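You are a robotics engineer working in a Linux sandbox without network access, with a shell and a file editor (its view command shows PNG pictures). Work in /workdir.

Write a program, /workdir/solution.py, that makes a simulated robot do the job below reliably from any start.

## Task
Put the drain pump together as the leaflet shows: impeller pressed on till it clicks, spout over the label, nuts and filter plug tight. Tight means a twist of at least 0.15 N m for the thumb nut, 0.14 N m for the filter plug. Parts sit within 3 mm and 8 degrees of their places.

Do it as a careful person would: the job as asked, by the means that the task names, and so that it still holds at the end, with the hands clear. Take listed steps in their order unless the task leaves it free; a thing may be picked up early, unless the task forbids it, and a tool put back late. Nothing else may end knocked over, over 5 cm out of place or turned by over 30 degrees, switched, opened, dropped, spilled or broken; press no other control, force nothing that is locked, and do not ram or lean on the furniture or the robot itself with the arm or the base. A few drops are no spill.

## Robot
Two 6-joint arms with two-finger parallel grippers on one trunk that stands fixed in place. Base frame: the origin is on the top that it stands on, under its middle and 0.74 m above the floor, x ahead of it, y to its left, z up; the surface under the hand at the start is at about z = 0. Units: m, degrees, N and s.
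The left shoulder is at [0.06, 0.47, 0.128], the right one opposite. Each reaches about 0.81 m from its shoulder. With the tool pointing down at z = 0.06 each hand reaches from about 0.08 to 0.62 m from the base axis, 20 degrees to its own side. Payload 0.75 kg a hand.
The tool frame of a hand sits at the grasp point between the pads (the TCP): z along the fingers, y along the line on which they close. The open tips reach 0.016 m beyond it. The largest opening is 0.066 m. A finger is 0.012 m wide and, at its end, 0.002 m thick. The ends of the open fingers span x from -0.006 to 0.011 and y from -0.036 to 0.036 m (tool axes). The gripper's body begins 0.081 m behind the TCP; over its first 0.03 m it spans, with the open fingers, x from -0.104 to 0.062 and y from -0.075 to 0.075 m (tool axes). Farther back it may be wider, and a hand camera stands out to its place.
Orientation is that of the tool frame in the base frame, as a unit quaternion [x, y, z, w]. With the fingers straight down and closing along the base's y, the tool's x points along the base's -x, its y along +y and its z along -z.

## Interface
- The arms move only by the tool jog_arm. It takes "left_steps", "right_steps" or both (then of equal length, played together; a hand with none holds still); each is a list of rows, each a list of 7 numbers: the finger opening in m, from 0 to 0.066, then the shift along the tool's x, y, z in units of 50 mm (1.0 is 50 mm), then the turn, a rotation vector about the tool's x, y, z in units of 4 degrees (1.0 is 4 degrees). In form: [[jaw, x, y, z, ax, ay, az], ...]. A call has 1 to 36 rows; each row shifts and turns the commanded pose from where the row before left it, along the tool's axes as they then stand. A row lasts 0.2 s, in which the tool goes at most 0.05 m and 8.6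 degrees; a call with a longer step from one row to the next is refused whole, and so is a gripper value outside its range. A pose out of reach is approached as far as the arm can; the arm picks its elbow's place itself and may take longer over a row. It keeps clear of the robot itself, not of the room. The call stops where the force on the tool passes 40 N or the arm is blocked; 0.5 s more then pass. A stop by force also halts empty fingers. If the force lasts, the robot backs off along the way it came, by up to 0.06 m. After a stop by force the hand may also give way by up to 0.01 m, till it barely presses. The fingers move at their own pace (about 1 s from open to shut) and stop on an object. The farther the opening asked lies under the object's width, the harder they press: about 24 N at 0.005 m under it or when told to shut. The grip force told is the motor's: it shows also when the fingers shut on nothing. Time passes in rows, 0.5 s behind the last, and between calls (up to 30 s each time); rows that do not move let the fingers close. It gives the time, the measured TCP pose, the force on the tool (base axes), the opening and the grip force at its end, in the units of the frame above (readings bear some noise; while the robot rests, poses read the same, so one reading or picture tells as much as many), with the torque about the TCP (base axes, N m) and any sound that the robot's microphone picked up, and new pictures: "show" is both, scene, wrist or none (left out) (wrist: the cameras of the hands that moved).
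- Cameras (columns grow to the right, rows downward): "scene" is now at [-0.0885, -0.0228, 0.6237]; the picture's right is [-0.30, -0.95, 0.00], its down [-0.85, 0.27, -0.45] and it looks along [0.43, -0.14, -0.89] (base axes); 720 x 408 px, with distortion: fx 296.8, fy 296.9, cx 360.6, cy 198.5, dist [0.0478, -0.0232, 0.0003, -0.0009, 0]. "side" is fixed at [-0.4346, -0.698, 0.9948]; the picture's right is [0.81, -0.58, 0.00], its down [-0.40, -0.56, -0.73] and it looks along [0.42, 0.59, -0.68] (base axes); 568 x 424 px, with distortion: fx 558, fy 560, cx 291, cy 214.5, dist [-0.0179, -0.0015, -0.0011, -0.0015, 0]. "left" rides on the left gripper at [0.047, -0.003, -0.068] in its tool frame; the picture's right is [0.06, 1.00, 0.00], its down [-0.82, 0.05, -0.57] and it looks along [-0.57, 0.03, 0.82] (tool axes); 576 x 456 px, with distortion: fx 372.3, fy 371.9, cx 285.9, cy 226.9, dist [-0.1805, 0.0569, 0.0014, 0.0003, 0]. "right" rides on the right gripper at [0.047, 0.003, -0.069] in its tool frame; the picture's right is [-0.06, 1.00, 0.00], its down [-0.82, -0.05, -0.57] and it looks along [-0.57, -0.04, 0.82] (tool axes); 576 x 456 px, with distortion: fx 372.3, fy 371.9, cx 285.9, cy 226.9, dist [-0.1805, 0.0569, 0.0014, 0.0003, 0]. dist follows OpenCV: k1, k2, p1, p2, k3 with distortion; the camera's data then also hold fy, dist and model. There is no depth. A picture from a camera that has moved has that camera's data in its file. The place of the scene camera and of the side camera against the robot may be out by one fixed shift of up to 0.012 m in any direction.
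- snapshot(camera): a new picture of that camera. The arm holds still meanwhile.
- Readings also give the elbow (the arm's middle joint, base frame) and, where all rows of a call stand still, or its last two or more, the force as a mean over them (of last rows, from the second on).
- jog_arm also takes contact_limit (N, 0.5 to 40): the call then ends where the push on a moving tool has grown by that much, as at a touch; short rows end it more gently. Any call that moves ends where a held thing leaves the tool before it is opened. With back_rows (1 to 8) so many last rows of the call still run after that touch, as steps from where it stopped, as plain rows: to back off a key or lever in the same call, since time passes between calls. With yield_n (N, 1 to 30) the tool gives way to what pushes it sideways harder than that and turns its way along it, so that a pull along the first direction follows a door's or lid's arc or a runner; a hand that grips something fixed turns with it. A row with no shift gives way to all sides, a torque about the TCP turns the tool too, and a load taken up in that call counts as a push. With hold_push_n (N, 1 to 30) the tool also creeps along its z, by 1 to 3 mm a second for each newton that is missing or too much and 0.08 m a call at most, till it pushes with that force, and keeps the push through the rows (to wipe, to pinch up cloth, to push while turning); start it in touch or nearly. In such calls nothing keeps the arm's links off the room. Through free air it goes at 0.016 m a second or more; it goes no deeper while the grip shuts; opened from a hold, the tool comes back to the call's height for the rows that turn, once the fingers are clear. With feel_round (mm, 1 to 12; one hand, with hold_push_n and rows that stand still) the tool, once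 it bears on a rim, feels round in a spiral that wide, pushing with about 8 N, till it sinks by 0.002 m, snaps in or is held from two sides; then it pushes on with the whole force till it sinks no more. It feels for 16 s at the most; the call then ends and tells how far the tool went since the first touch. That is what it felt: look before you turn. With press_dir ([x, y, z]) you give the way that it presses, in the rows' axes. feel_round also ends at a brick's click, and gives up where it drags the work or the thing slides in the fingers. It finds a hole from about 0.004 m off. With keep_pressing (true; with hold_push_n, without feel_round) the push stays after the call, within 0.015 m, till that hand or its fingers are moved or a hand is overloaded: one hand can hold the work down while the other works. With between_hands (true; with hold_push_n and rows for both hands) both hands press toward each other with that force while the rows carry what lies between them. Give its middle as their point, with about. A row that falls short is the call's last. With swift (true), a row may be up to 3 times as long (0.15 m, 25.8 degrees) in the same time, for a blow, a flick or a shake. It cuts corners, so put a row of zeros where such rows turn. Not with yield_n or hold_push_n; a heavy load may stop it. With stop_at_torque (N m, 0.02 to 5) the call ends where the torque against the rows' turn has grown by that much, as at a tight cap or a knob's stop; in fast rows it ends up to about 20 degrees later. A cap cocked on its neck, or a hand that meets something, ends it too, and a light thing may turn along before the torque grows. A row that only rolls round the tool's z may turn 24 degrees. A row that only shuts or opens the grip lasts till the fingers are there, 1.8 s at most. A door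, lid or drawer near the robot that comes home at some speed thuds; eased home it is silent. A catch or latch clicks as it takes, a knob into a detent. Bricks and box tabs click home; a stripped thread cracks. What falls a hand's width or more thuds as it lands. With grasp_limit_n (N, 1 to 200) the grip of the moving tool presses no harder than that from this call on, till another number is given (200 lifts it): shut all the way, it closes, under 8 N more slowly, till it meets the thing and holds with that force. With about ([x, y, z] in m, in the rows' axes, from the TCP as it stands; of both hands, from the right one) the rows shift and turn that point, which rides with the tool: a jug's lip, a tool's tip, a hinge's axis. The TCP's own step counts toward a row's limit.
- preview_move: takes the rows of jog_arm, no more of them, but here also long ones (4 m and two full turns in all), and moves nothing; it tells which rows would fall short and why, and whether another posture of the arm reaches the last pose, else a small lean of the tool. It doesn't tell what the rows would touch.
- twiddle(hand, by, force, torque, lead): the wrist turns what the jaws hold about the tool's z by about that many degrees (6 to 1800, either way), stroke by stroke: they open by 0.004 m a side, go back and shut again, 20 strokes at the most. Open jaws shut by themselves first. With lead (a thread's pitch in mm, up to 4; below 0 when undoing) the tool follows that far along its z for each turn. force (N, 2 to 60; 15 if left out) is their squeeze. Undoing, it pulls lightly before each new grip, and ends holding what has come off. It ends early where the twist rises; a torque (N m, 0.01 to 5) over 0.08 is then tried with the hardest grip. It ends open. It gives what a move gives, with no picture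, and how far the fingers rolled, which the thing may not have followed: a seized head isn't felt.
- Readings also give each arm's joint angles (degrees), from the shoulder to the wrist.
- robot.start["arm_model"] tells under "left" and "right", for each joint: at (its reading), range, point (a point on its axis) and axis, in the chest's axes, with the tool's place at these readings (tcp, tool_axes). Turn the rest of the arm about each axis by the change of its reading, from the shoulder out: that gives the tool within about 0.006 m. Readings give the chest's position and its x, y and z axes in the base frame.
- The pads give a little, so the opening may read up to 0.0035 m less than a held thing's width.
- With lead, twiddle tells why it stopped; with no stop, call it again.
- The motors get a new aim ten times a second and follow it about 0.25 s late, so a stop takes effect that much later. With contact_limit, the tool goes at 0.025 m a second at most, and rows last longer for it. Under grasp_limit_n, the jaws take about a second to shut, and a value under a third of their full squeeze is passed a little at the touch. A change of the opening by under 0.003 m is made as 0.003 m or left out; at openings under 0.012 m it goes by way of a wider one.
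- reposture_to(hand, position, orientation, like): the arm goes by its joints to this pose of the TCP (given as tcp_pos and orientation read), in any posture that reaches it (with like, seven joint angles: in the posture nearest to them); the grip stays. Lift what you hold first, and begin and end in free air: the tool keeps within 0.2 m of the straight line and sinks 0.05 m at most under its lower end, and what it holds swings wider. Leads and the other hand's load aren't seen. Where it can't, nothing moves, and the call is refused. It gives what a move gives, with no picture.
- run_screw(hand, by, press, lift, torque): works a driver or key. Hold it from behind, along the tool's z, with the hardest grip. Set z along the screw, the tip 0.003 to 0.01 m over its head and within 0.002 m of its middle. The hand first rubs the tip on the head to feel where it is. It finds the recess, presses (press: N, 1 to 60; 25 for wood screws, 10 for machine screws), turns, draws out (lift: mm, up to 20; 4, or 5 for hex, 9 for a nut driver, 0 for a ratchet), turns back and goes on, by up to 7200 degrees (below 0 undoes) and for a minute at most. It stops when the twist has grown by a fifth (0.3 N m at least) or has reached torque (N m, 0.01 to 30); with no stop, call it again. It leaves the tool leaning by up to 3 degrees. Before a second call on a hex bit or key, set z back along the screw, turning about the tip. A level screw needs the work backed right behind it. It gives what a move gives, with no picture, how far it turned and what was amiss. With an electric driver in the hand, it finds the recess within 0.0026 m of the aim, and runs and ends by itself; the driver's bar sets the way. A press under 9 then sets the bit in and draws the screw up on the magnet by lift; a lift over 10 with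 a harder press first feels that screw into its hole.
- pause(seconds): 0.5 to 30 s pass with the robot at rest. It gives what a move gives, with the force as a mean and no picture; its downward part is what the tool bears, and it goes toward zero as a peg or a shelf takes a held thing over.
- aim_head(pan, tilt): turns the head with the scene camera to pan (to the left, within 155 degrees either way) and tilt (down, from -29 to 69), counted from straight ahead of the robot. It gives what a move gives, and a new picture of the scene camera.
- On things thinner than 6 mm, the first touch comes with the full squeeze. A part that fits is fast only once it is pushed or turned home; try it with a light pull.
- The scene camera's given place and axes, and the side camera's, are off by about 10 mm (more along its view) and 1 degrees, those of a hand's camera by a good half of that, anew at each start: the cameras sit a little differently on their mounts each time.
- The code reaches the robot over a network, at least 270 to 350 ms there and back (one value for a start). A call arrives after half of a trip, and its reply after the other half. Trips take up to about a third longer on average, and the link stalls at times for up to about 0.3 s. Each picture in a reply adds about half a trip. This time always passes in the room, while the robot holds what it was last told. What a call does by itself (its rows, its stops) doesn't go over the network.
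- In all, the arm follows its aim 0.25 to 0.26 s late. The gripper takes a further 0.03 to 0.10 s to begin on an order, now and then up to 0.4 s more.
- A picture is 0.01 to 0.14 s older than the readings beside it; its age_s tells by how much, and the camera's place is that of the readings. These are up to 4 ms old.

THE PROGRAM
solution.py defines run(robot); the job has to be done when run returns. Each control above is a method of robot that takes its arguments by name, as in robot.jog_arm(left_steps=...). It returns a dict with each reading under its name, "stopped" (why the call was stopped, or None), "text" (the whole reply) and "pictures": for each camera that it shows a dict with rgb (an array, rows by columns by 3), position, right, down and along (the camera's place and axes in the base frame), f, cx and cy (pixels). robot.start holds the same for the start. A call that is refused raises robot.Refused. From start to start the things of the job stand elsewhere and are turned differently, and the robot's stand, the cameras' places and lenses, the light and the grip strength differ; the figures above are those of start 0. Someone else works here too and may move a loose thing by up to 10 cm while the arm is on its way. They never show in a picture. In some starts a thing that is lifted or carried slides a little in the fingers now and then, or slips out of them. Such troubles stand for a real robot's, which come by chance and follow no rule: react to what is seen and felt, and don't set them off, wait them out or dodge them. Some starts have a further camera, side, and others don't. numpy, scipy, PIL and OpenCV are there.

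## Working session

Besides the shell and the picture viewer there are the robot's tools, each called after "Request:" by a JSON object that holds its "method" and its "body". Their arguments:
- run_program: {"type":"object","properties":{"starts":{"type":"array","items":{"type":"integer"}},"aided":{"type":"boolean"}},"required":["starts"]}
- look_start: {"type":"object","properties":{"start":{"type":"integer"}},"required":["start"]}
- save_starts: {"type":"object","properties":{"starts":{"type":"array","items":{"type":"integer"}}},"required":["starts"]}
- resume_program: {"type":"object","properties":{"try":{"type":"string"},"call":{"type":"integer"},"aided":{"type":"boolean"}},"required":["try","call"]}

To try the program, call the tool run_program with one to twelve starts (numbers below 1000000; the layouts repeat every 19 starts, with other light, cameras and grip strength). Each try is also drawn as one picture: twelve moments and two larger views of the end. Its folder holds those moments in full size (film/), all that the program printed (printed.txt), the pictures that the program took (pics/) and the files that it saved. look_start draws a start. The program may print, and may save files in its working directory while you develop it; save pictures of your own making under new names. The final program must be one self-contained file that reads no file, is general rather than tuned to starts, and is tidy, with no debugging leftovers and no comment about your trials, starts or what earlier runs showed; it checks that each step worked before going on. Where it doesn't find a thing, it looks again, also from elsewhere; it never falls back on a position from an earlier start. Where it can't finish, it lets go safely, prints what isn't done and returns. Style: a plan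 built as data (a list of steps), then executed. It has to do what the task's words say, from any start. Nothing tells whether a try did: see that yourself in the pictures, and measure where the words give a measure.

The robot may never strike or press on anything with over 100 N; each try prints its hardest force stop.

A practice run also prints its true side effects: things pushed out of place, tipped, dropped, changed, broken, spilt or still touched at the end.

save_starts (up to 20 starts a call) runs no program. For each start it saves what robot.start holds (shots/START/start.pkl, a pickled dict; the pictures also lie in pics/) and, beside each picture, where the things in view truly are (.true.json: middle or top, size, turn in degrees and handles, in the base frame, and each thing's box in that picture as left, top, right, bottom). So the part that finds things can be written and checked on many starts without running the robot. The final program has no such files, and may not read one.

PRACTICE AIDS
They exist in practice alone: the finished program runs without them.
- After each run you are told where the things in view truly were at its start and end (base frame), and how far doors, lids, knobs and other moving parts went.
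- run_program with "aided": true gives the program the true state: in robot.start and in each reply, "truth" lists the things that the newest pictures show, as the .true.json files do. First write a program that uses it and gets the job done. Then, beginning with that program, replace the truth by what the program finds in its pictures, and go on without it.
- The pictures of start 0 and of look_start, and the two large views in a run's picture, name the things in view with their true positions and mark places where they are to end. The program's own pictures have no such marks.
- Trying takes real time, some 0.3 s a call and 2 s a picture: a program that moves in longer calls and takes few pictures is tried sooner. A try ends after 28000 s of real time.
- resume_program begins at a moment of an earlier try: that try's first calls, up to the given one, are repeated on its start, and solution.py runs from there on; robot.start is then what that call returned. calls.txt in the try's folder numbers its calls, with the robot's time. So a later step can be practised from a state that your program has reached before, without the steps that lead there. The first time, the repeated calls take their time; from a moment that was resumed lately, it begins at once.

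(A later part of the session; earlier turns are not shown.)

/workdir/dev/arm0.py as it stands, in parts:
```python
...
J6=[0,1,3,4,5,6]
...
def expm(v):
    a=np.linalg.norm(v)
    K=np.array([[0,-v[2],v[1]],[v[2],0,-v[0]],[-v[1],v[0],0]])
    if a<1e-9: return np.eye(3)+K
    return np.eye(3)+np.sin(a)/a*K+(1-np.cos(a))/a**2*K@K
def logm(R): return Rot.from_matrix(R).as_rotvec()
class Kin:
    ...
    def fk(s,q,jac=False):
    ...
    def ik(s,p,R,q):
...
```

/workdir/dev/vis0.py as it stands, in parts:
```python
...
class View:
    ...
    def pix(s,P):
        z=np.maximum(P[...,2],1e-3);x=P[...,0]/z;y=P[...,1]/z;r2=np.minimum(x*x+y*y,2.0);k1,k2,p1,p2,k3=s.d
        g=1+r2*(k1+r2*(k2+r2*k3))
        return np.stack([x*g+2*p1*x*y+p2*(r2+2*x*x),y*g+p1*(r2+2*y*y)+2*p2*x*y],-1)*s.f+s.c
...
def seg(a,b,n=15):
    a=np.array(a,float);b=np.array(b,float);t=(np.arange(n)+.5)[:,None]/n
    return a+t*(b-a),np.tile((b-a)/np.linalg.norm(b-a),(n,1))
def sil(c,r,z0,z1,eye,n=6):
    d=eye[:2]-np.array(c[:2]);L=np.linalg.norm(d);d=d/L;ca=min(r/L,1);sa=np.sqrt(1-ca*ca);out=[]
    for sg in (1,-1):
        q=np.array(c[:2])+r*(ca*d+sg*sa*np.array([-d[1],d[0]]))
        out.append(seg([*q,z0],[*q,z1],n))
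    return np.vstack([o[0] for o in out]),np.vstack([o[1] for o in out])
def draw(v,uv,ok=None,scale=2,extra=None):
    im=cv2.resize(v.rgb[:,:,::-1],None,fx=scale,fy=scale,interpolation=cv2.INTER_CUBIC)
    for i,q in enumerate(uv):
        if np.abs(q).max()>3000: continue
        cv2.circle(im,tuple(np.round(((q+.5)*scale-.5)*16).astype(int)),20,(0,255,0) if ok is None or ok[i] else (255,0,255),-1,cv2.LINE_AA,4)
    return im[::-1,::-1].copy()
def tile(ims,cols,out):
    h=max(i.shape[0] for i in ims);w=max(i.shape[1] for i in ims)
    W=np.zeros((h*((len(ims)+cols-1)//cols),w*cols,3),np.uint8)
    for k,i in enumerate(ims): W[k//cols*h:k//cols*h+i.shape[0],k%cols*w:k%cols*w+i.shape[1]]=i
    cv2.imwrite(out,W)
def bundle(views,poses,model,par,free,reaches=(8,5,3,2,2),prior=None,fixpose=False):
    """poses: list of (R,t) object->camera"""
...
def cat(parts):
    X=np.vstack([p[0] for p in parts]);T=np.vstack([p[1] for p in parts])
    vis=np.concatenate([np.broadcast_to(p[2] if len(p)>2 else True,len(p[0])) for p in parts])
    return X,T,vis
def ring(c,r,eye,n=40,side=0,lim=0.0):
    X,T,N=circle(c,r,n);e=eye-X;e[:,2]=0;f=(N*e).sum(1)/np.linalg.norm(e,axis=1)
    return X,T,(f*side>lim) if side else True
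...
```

View /workdir/pics/m.png

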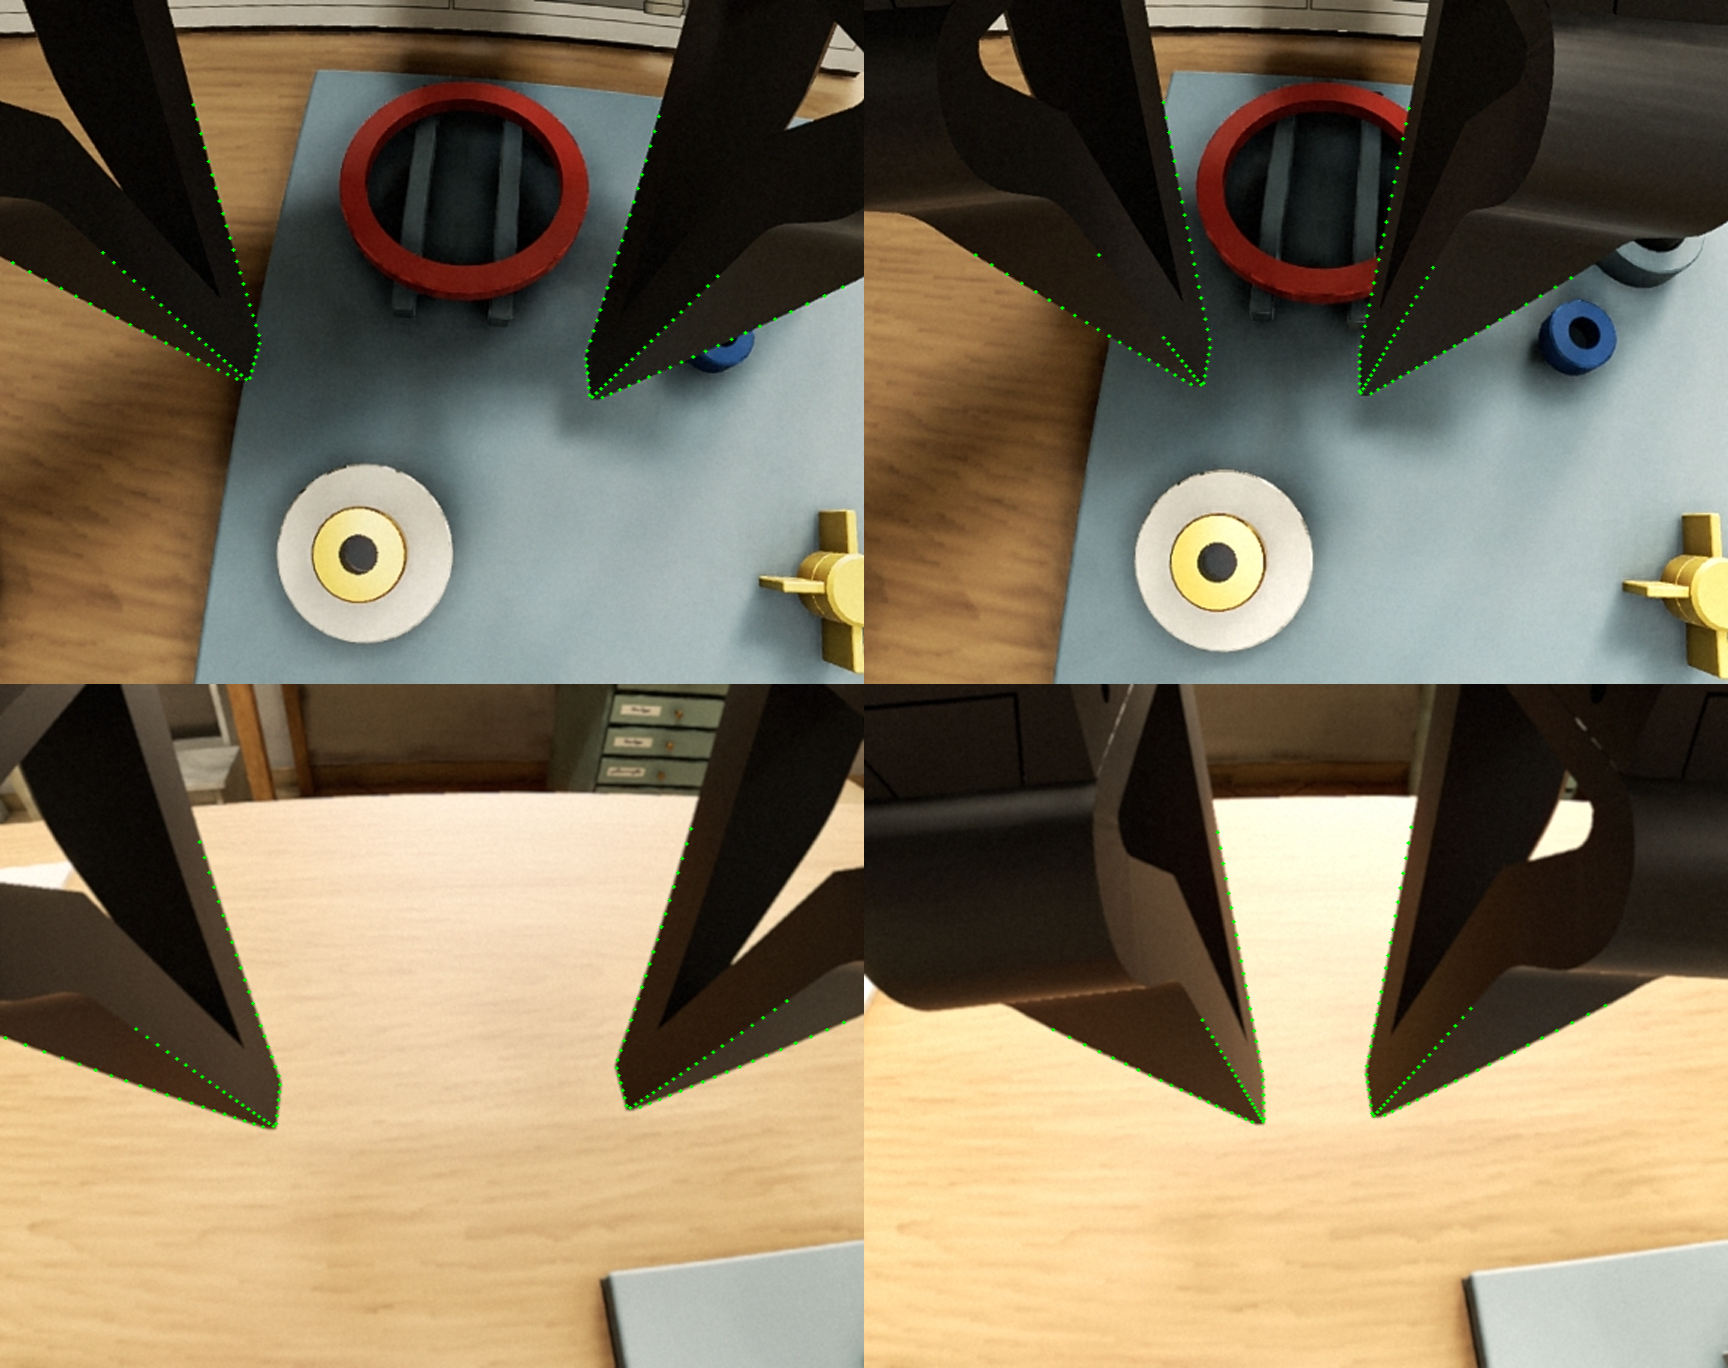

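```bash
cd /workdir/dev
cat > b_left.py <<'EOF'
from vis0 import *
np.set_printoptions(precision=2,suppress=True,linewidth=200)
log=pickle.load(open('../runs/004_start0/log.pkl','rb'))
K=Kin(log[0][3],'left');qs,poses,q3,p3,Rm,pm=pickle.load(open('kdata.pkl','rb'))
x=np.r_[np.radians([-1.31,-0.06,-0.24,2.85,1.43,0.57]),.01548,-.00376,-.00703,np.radians([-.04,.41,.28])]
def pred(r):
    q=K.ik(np.array(r['left_tcp_pos']),Rot.from_quat(r['left_orientation']).as_matrix(),np.radians(np.array(r['left_joint angles'])[J6]))
    p,R=K.fk(q+x[:6]);return p+R@(pm+x[6:9]),R@Rm@expm(x[9:12])
rs=[l[3] for l in log if l[0] in('rotor','gasket','plate','seal','imp')]
views=[View(r['pictures']['left']) for r in rs]
def fmask(v,w=.066):
    m=np.zeros((v.h,v.w),np.uint8);R=Rm@expm(x[9:12]);p=pm+x[6:9]
    for s in(1,-1):
        y=w/2;P=np.array([[-.0168*1.6,s*(y+.007),-.057],[-.0168,s*(y+.0044),-.03],[-.001,s*y,.0157],[.0088,s*y,.0157],[.0088,s*(y+.0016),.0157],[.0133,s*(y+.0118),-.007],[.0179,s*(y+.022),-.03],[.02,s*(y+.035),-.04],[-.02,s*(y+.06),-.05]])
        cv2.fillPoly(m,[v.pix((P-p)@R).astype(np.int32)],1)
    return cv2.dilate(m,np.ones((9,9))).astype(np.float32)
for v in views: v.mask=fmask(v)
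poses=[]
for r in rs:
    p,R=pred(r);poses.append((R.T,R.T@(np.array([.18,.2,0])-p)))
def model(P,eye):
    parts=[];a=P['a'];C=[(a,a),(-a,a),(-a,-a),(a,-a)];z=.011
    for i in range(4):
        p,q=np.array(C[i]),np.array(C[(i+1)%4]);m=(p+q)/2;near=(eye[:2]-m)@m>0
        parts.append((*seg([*p,z],[*q,z],40),~near));parts.append((*seg([*p,P['zn']],[*q,P['zn']],40),near))
    g=[.05,.045];parts+=[ring([*g,P['gz']],P['go'],eye,60),ring([*g,P['gz']],P['gi'],eye,60),ring([*g,P['gz0']],P['go'],eye,60,1,.5),ring([*g,P['gz0']],P['gi'],eye,60,-1,.5)]
    c=[.05,-.05];parts+=[ring([*c,P['hz']],P['ho'],eye,40,1,-.5),ring([*c,z],P['ho'],eye,40,1,.4),ring([*c,P['rz']],P['rr'],eye,30,1,-.6),sil(c,P['rr'],.025,.036,eye),sil(c,P['sr'],.042,.068,eye,10),ring([*c,P['rt']],P['sr']*.85,eye,20,-1,.5),ring([*c,P['hz']],P['hi'],eye,30,1,.3)]
    c=[-.05,.06];parts+=[ring([*c,P['pz']],P['pr'],eye,50),ring([*c,z],P['pr'],eye,50,1,.6),ring([*c,P['bz']],P['br'],eye,40),ring([*c,P['pz']],P['br'],eye,40,1,.4),ring([*c,P['bz']],P['bh'],eye,20)]
    c=[-.05,-.06];parts+=[ring([*c,P['iz']],P['ir'],eye,30),ring([*c,z],P['ir'],eye,40,1,.4)]
    for k in range(4):
        d=np.array([np.cos(k*np.pi/2),np.sin(k*np.pi/2)]);e=np.array([-d[1],d[0]])
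        for s in(1,-1): parts.append(seg([*(c+d*.01+s*e*P['vt']),P['vz']],[*(c+d*.018+s*e*P['vt']),P['vz']],5))
        parts.append(seg([*(c+d*P['vl']+e*.0006),P['vz']],[*(c+d*P['vl']-e*.0006),P['vz']],2))
    c=[P['sx'],P['sy']];parts+=[ring([*c,P['sz']],P['so'],eye,40),ring([*c,z],P['so'],eye,40,1,.4),ring([*c,P['sz']],P['sh'],eye,20)]
    return cat(parts)
par=dict(a=.1,zn=.011,gz=.025,gz0=.019,go=.0345,gi=.027,hz=.023,ho=.0155,hi=.011,rz=.037,rr=.01,sr=.004,rt=.071,pz=.015,pr=.0215,bz=.024,br=.011,bh=.0045,iz=.025,ir=.008,vt=.001,vz=.023,vl=.019,sx=.014,sy=-.028,sz=.02,so=.0095,sh=.0045)
p0=list(poses)
_,poses,obs=bundle(views,poses,model,par,[],reaches=(12,8,6))
par,poses,obs=bundle(views,poses,model,par,list(par),reaches=(5,4,3,2,2))
for a,b in zip(p0,poses): print((a[1]-b[1])*1000,np.degrees(logm(a[0]@b[0].T)))
tile([draw(w,w.pix(model(par,-R.T@t)[0]@R.T+t)[o[2]],scale=1.5) for w,(R,t),o in [list(zip(views,poses,obs))[i] for i in (2,7,9,16)]],2,'../pics/m.png')
pickle.dump((par,poses),open('left_fit.pkl','wb'))
EOF
python3 b_left.py | sed 's/np.float64//g'
```

```text
reach 12 med [0.82, 0.82, 1.03, 0.77, 0.85, 0.65, 1.1, 0.82, 0.73, 0.85, 0.72, 0.62, 0.98, 0.75, 0.73, 0.66, 0.77, 1.06, 0.75, 0.74]
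reach 8 med [0.71, 0.71, 0.71, 0.68, 0.75, 0.59, 0.94, 0.71, 0.65, 0.62, 0.62, 0.5, 0.83, 0.67, 0.64, 0.59, 0.6, 0.83, 0.61, 0.7]
reach 6 med [0.66, 0.67, 0.62, 0.64, 0.72, 0.59, 0.92, 0.66, 0.6, 0.58, 0.56, 0.46, 0.77, 0.61, 0.61, 0.53, 0.53, 0.73, 0.57, 0.64]
{}
reach 5 med [0.39, 0.31, 0.41, 0.33, 0.35, 0.34, 0.41, 0.28, 0.27, 0.36, 0.34, 0.28, 0.36, 0.33, 0.39, 0.25, 0.3, 0.35, 0.4, 0.3]
reach 4 med [0.35, 0.26, 0.36, 0.28, 0.33, 0.31, 0.4, 0.23, 0.24, 0.29, 0.3, 0.27, 0.3, 0.27, 0.35, 0.23, 0.26, 0.26, 0.35, 0.26]
reach 3 med [0.32, 0.26, 0.33, 0.27, 0.33, 0.26, 0.36, 0.22, 0.22, 0.28, 0.28, 0.25, 0.29, 0.25, 0.33, 0.24, 0.23, 0.25, 0.34, 0.25]
reach 2 med [0.31, 0.23, 0.3, 0.26, 0.3, 0.25, 0.36, 0.2, 0.22, 0.26, 0.27, 0.24, 0.28, 0.25, 0.31, 0.23, 0.22, 0.23, 0.3, 0.22]
reach 2 med [0.31, 0.24, 0.29, 0.24, 0.29, 0.24, 0.35, 0.21, 0.21, 0.27, 0.27, 0.23, 0.27, 0.25, 0.3, 0.22, 0.21, 0.22, 0.3, 0.23]
{'a': ((98.74), (0.02)), 'zn': ((10.12), (0.05)), 'gz': ((24.48), (0.02)), 'gz0': ((19.41), (0.03)), 'go': ((34.53), (0.01)), 'gi': ((27.17), (0.01)), 'hz': ((22.01), (0.03)), 'ho': ((16.74), (0.02)), 'hi': ((10.08), (0.04)), 'rz': ((36.52), (0.07)), 'rr': ((9.73), (0.02)), 'sr': ((3.93), (0.02)), 'rt': ((70.11), (0.06)), 'pz': ((15.06), (0.03)), 'pr': ((21.48), (0.01)), 'bz': ((23.76), (0.03)), 'br': ((10.45), (0.01)), 'bh': ((4.4), (0.01)), 'iz': ((23.52), (0.03)), 'ir': ((8.5), (0.01)), 'vt': ((1.29), (0.01)), 'vz': ((22.29), (0.03)), 'vl': ((18.91), (0.03)), 'sx': ((14.17), (0.03)), 'sy': ((-27.67), (0.02)), 'sz': ((19.4), (0.04)), 'so': ((9.32), (0.02)), 'sh': ((4.23), (0.03))}
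[1.03 0.88 2.09] [-0.01 -0.09  0.38]
[1.09 0.03 1.37] [ 0.1  -0.4   0.27]
[0.69 0.41 1.95] [-0.03 -0.31  0.16]
[0.79 1.21 1.88] [0.14 0.03 0.51]
[0.46 0.87 1.63] [ 0.15 -0.34  0.24]
[1.08 0.65 1.12] [ 0.06 -0.35  0.16]
[0.74 0.55 1.94] [ 0.02 -0.28  0.22]
[0.18 1.27 1.2 ] [ 0.3  -0.31  0.38]
[0.36 0.81 1.11] [ 0.19 -0.13  0.36]
[0.96 0.27 1.1 ] [-0.01 -0.36  0.18]
[1.1  0.38 1.43] [ 0.1  -0.01  0.29]
[0.45 1.45 1.19] [-0.19 -0.22  0.39]
[0.57 0.68 1.37] [ 0.11 -0.08  0.38]
[1.3 0.5 1.3] [-0.19 -0.3   0.34]
[0.59 0.35 1.12] [ 0.17 -0.16  0.25]
[0.54 1.11 1.35] [ 0.12 -0.12  0.39]
[0.52 0.72 1.64] [ 0.   -0.29  0.35]
[1.02 0.41 1.57] [-0.23 -0.6   0.32]
[0.97 0.64 1.59] [ 0.09 -0.33  0.29]
[0.37 1.2  1.51] [-0.25 -0.07  0.33]
```

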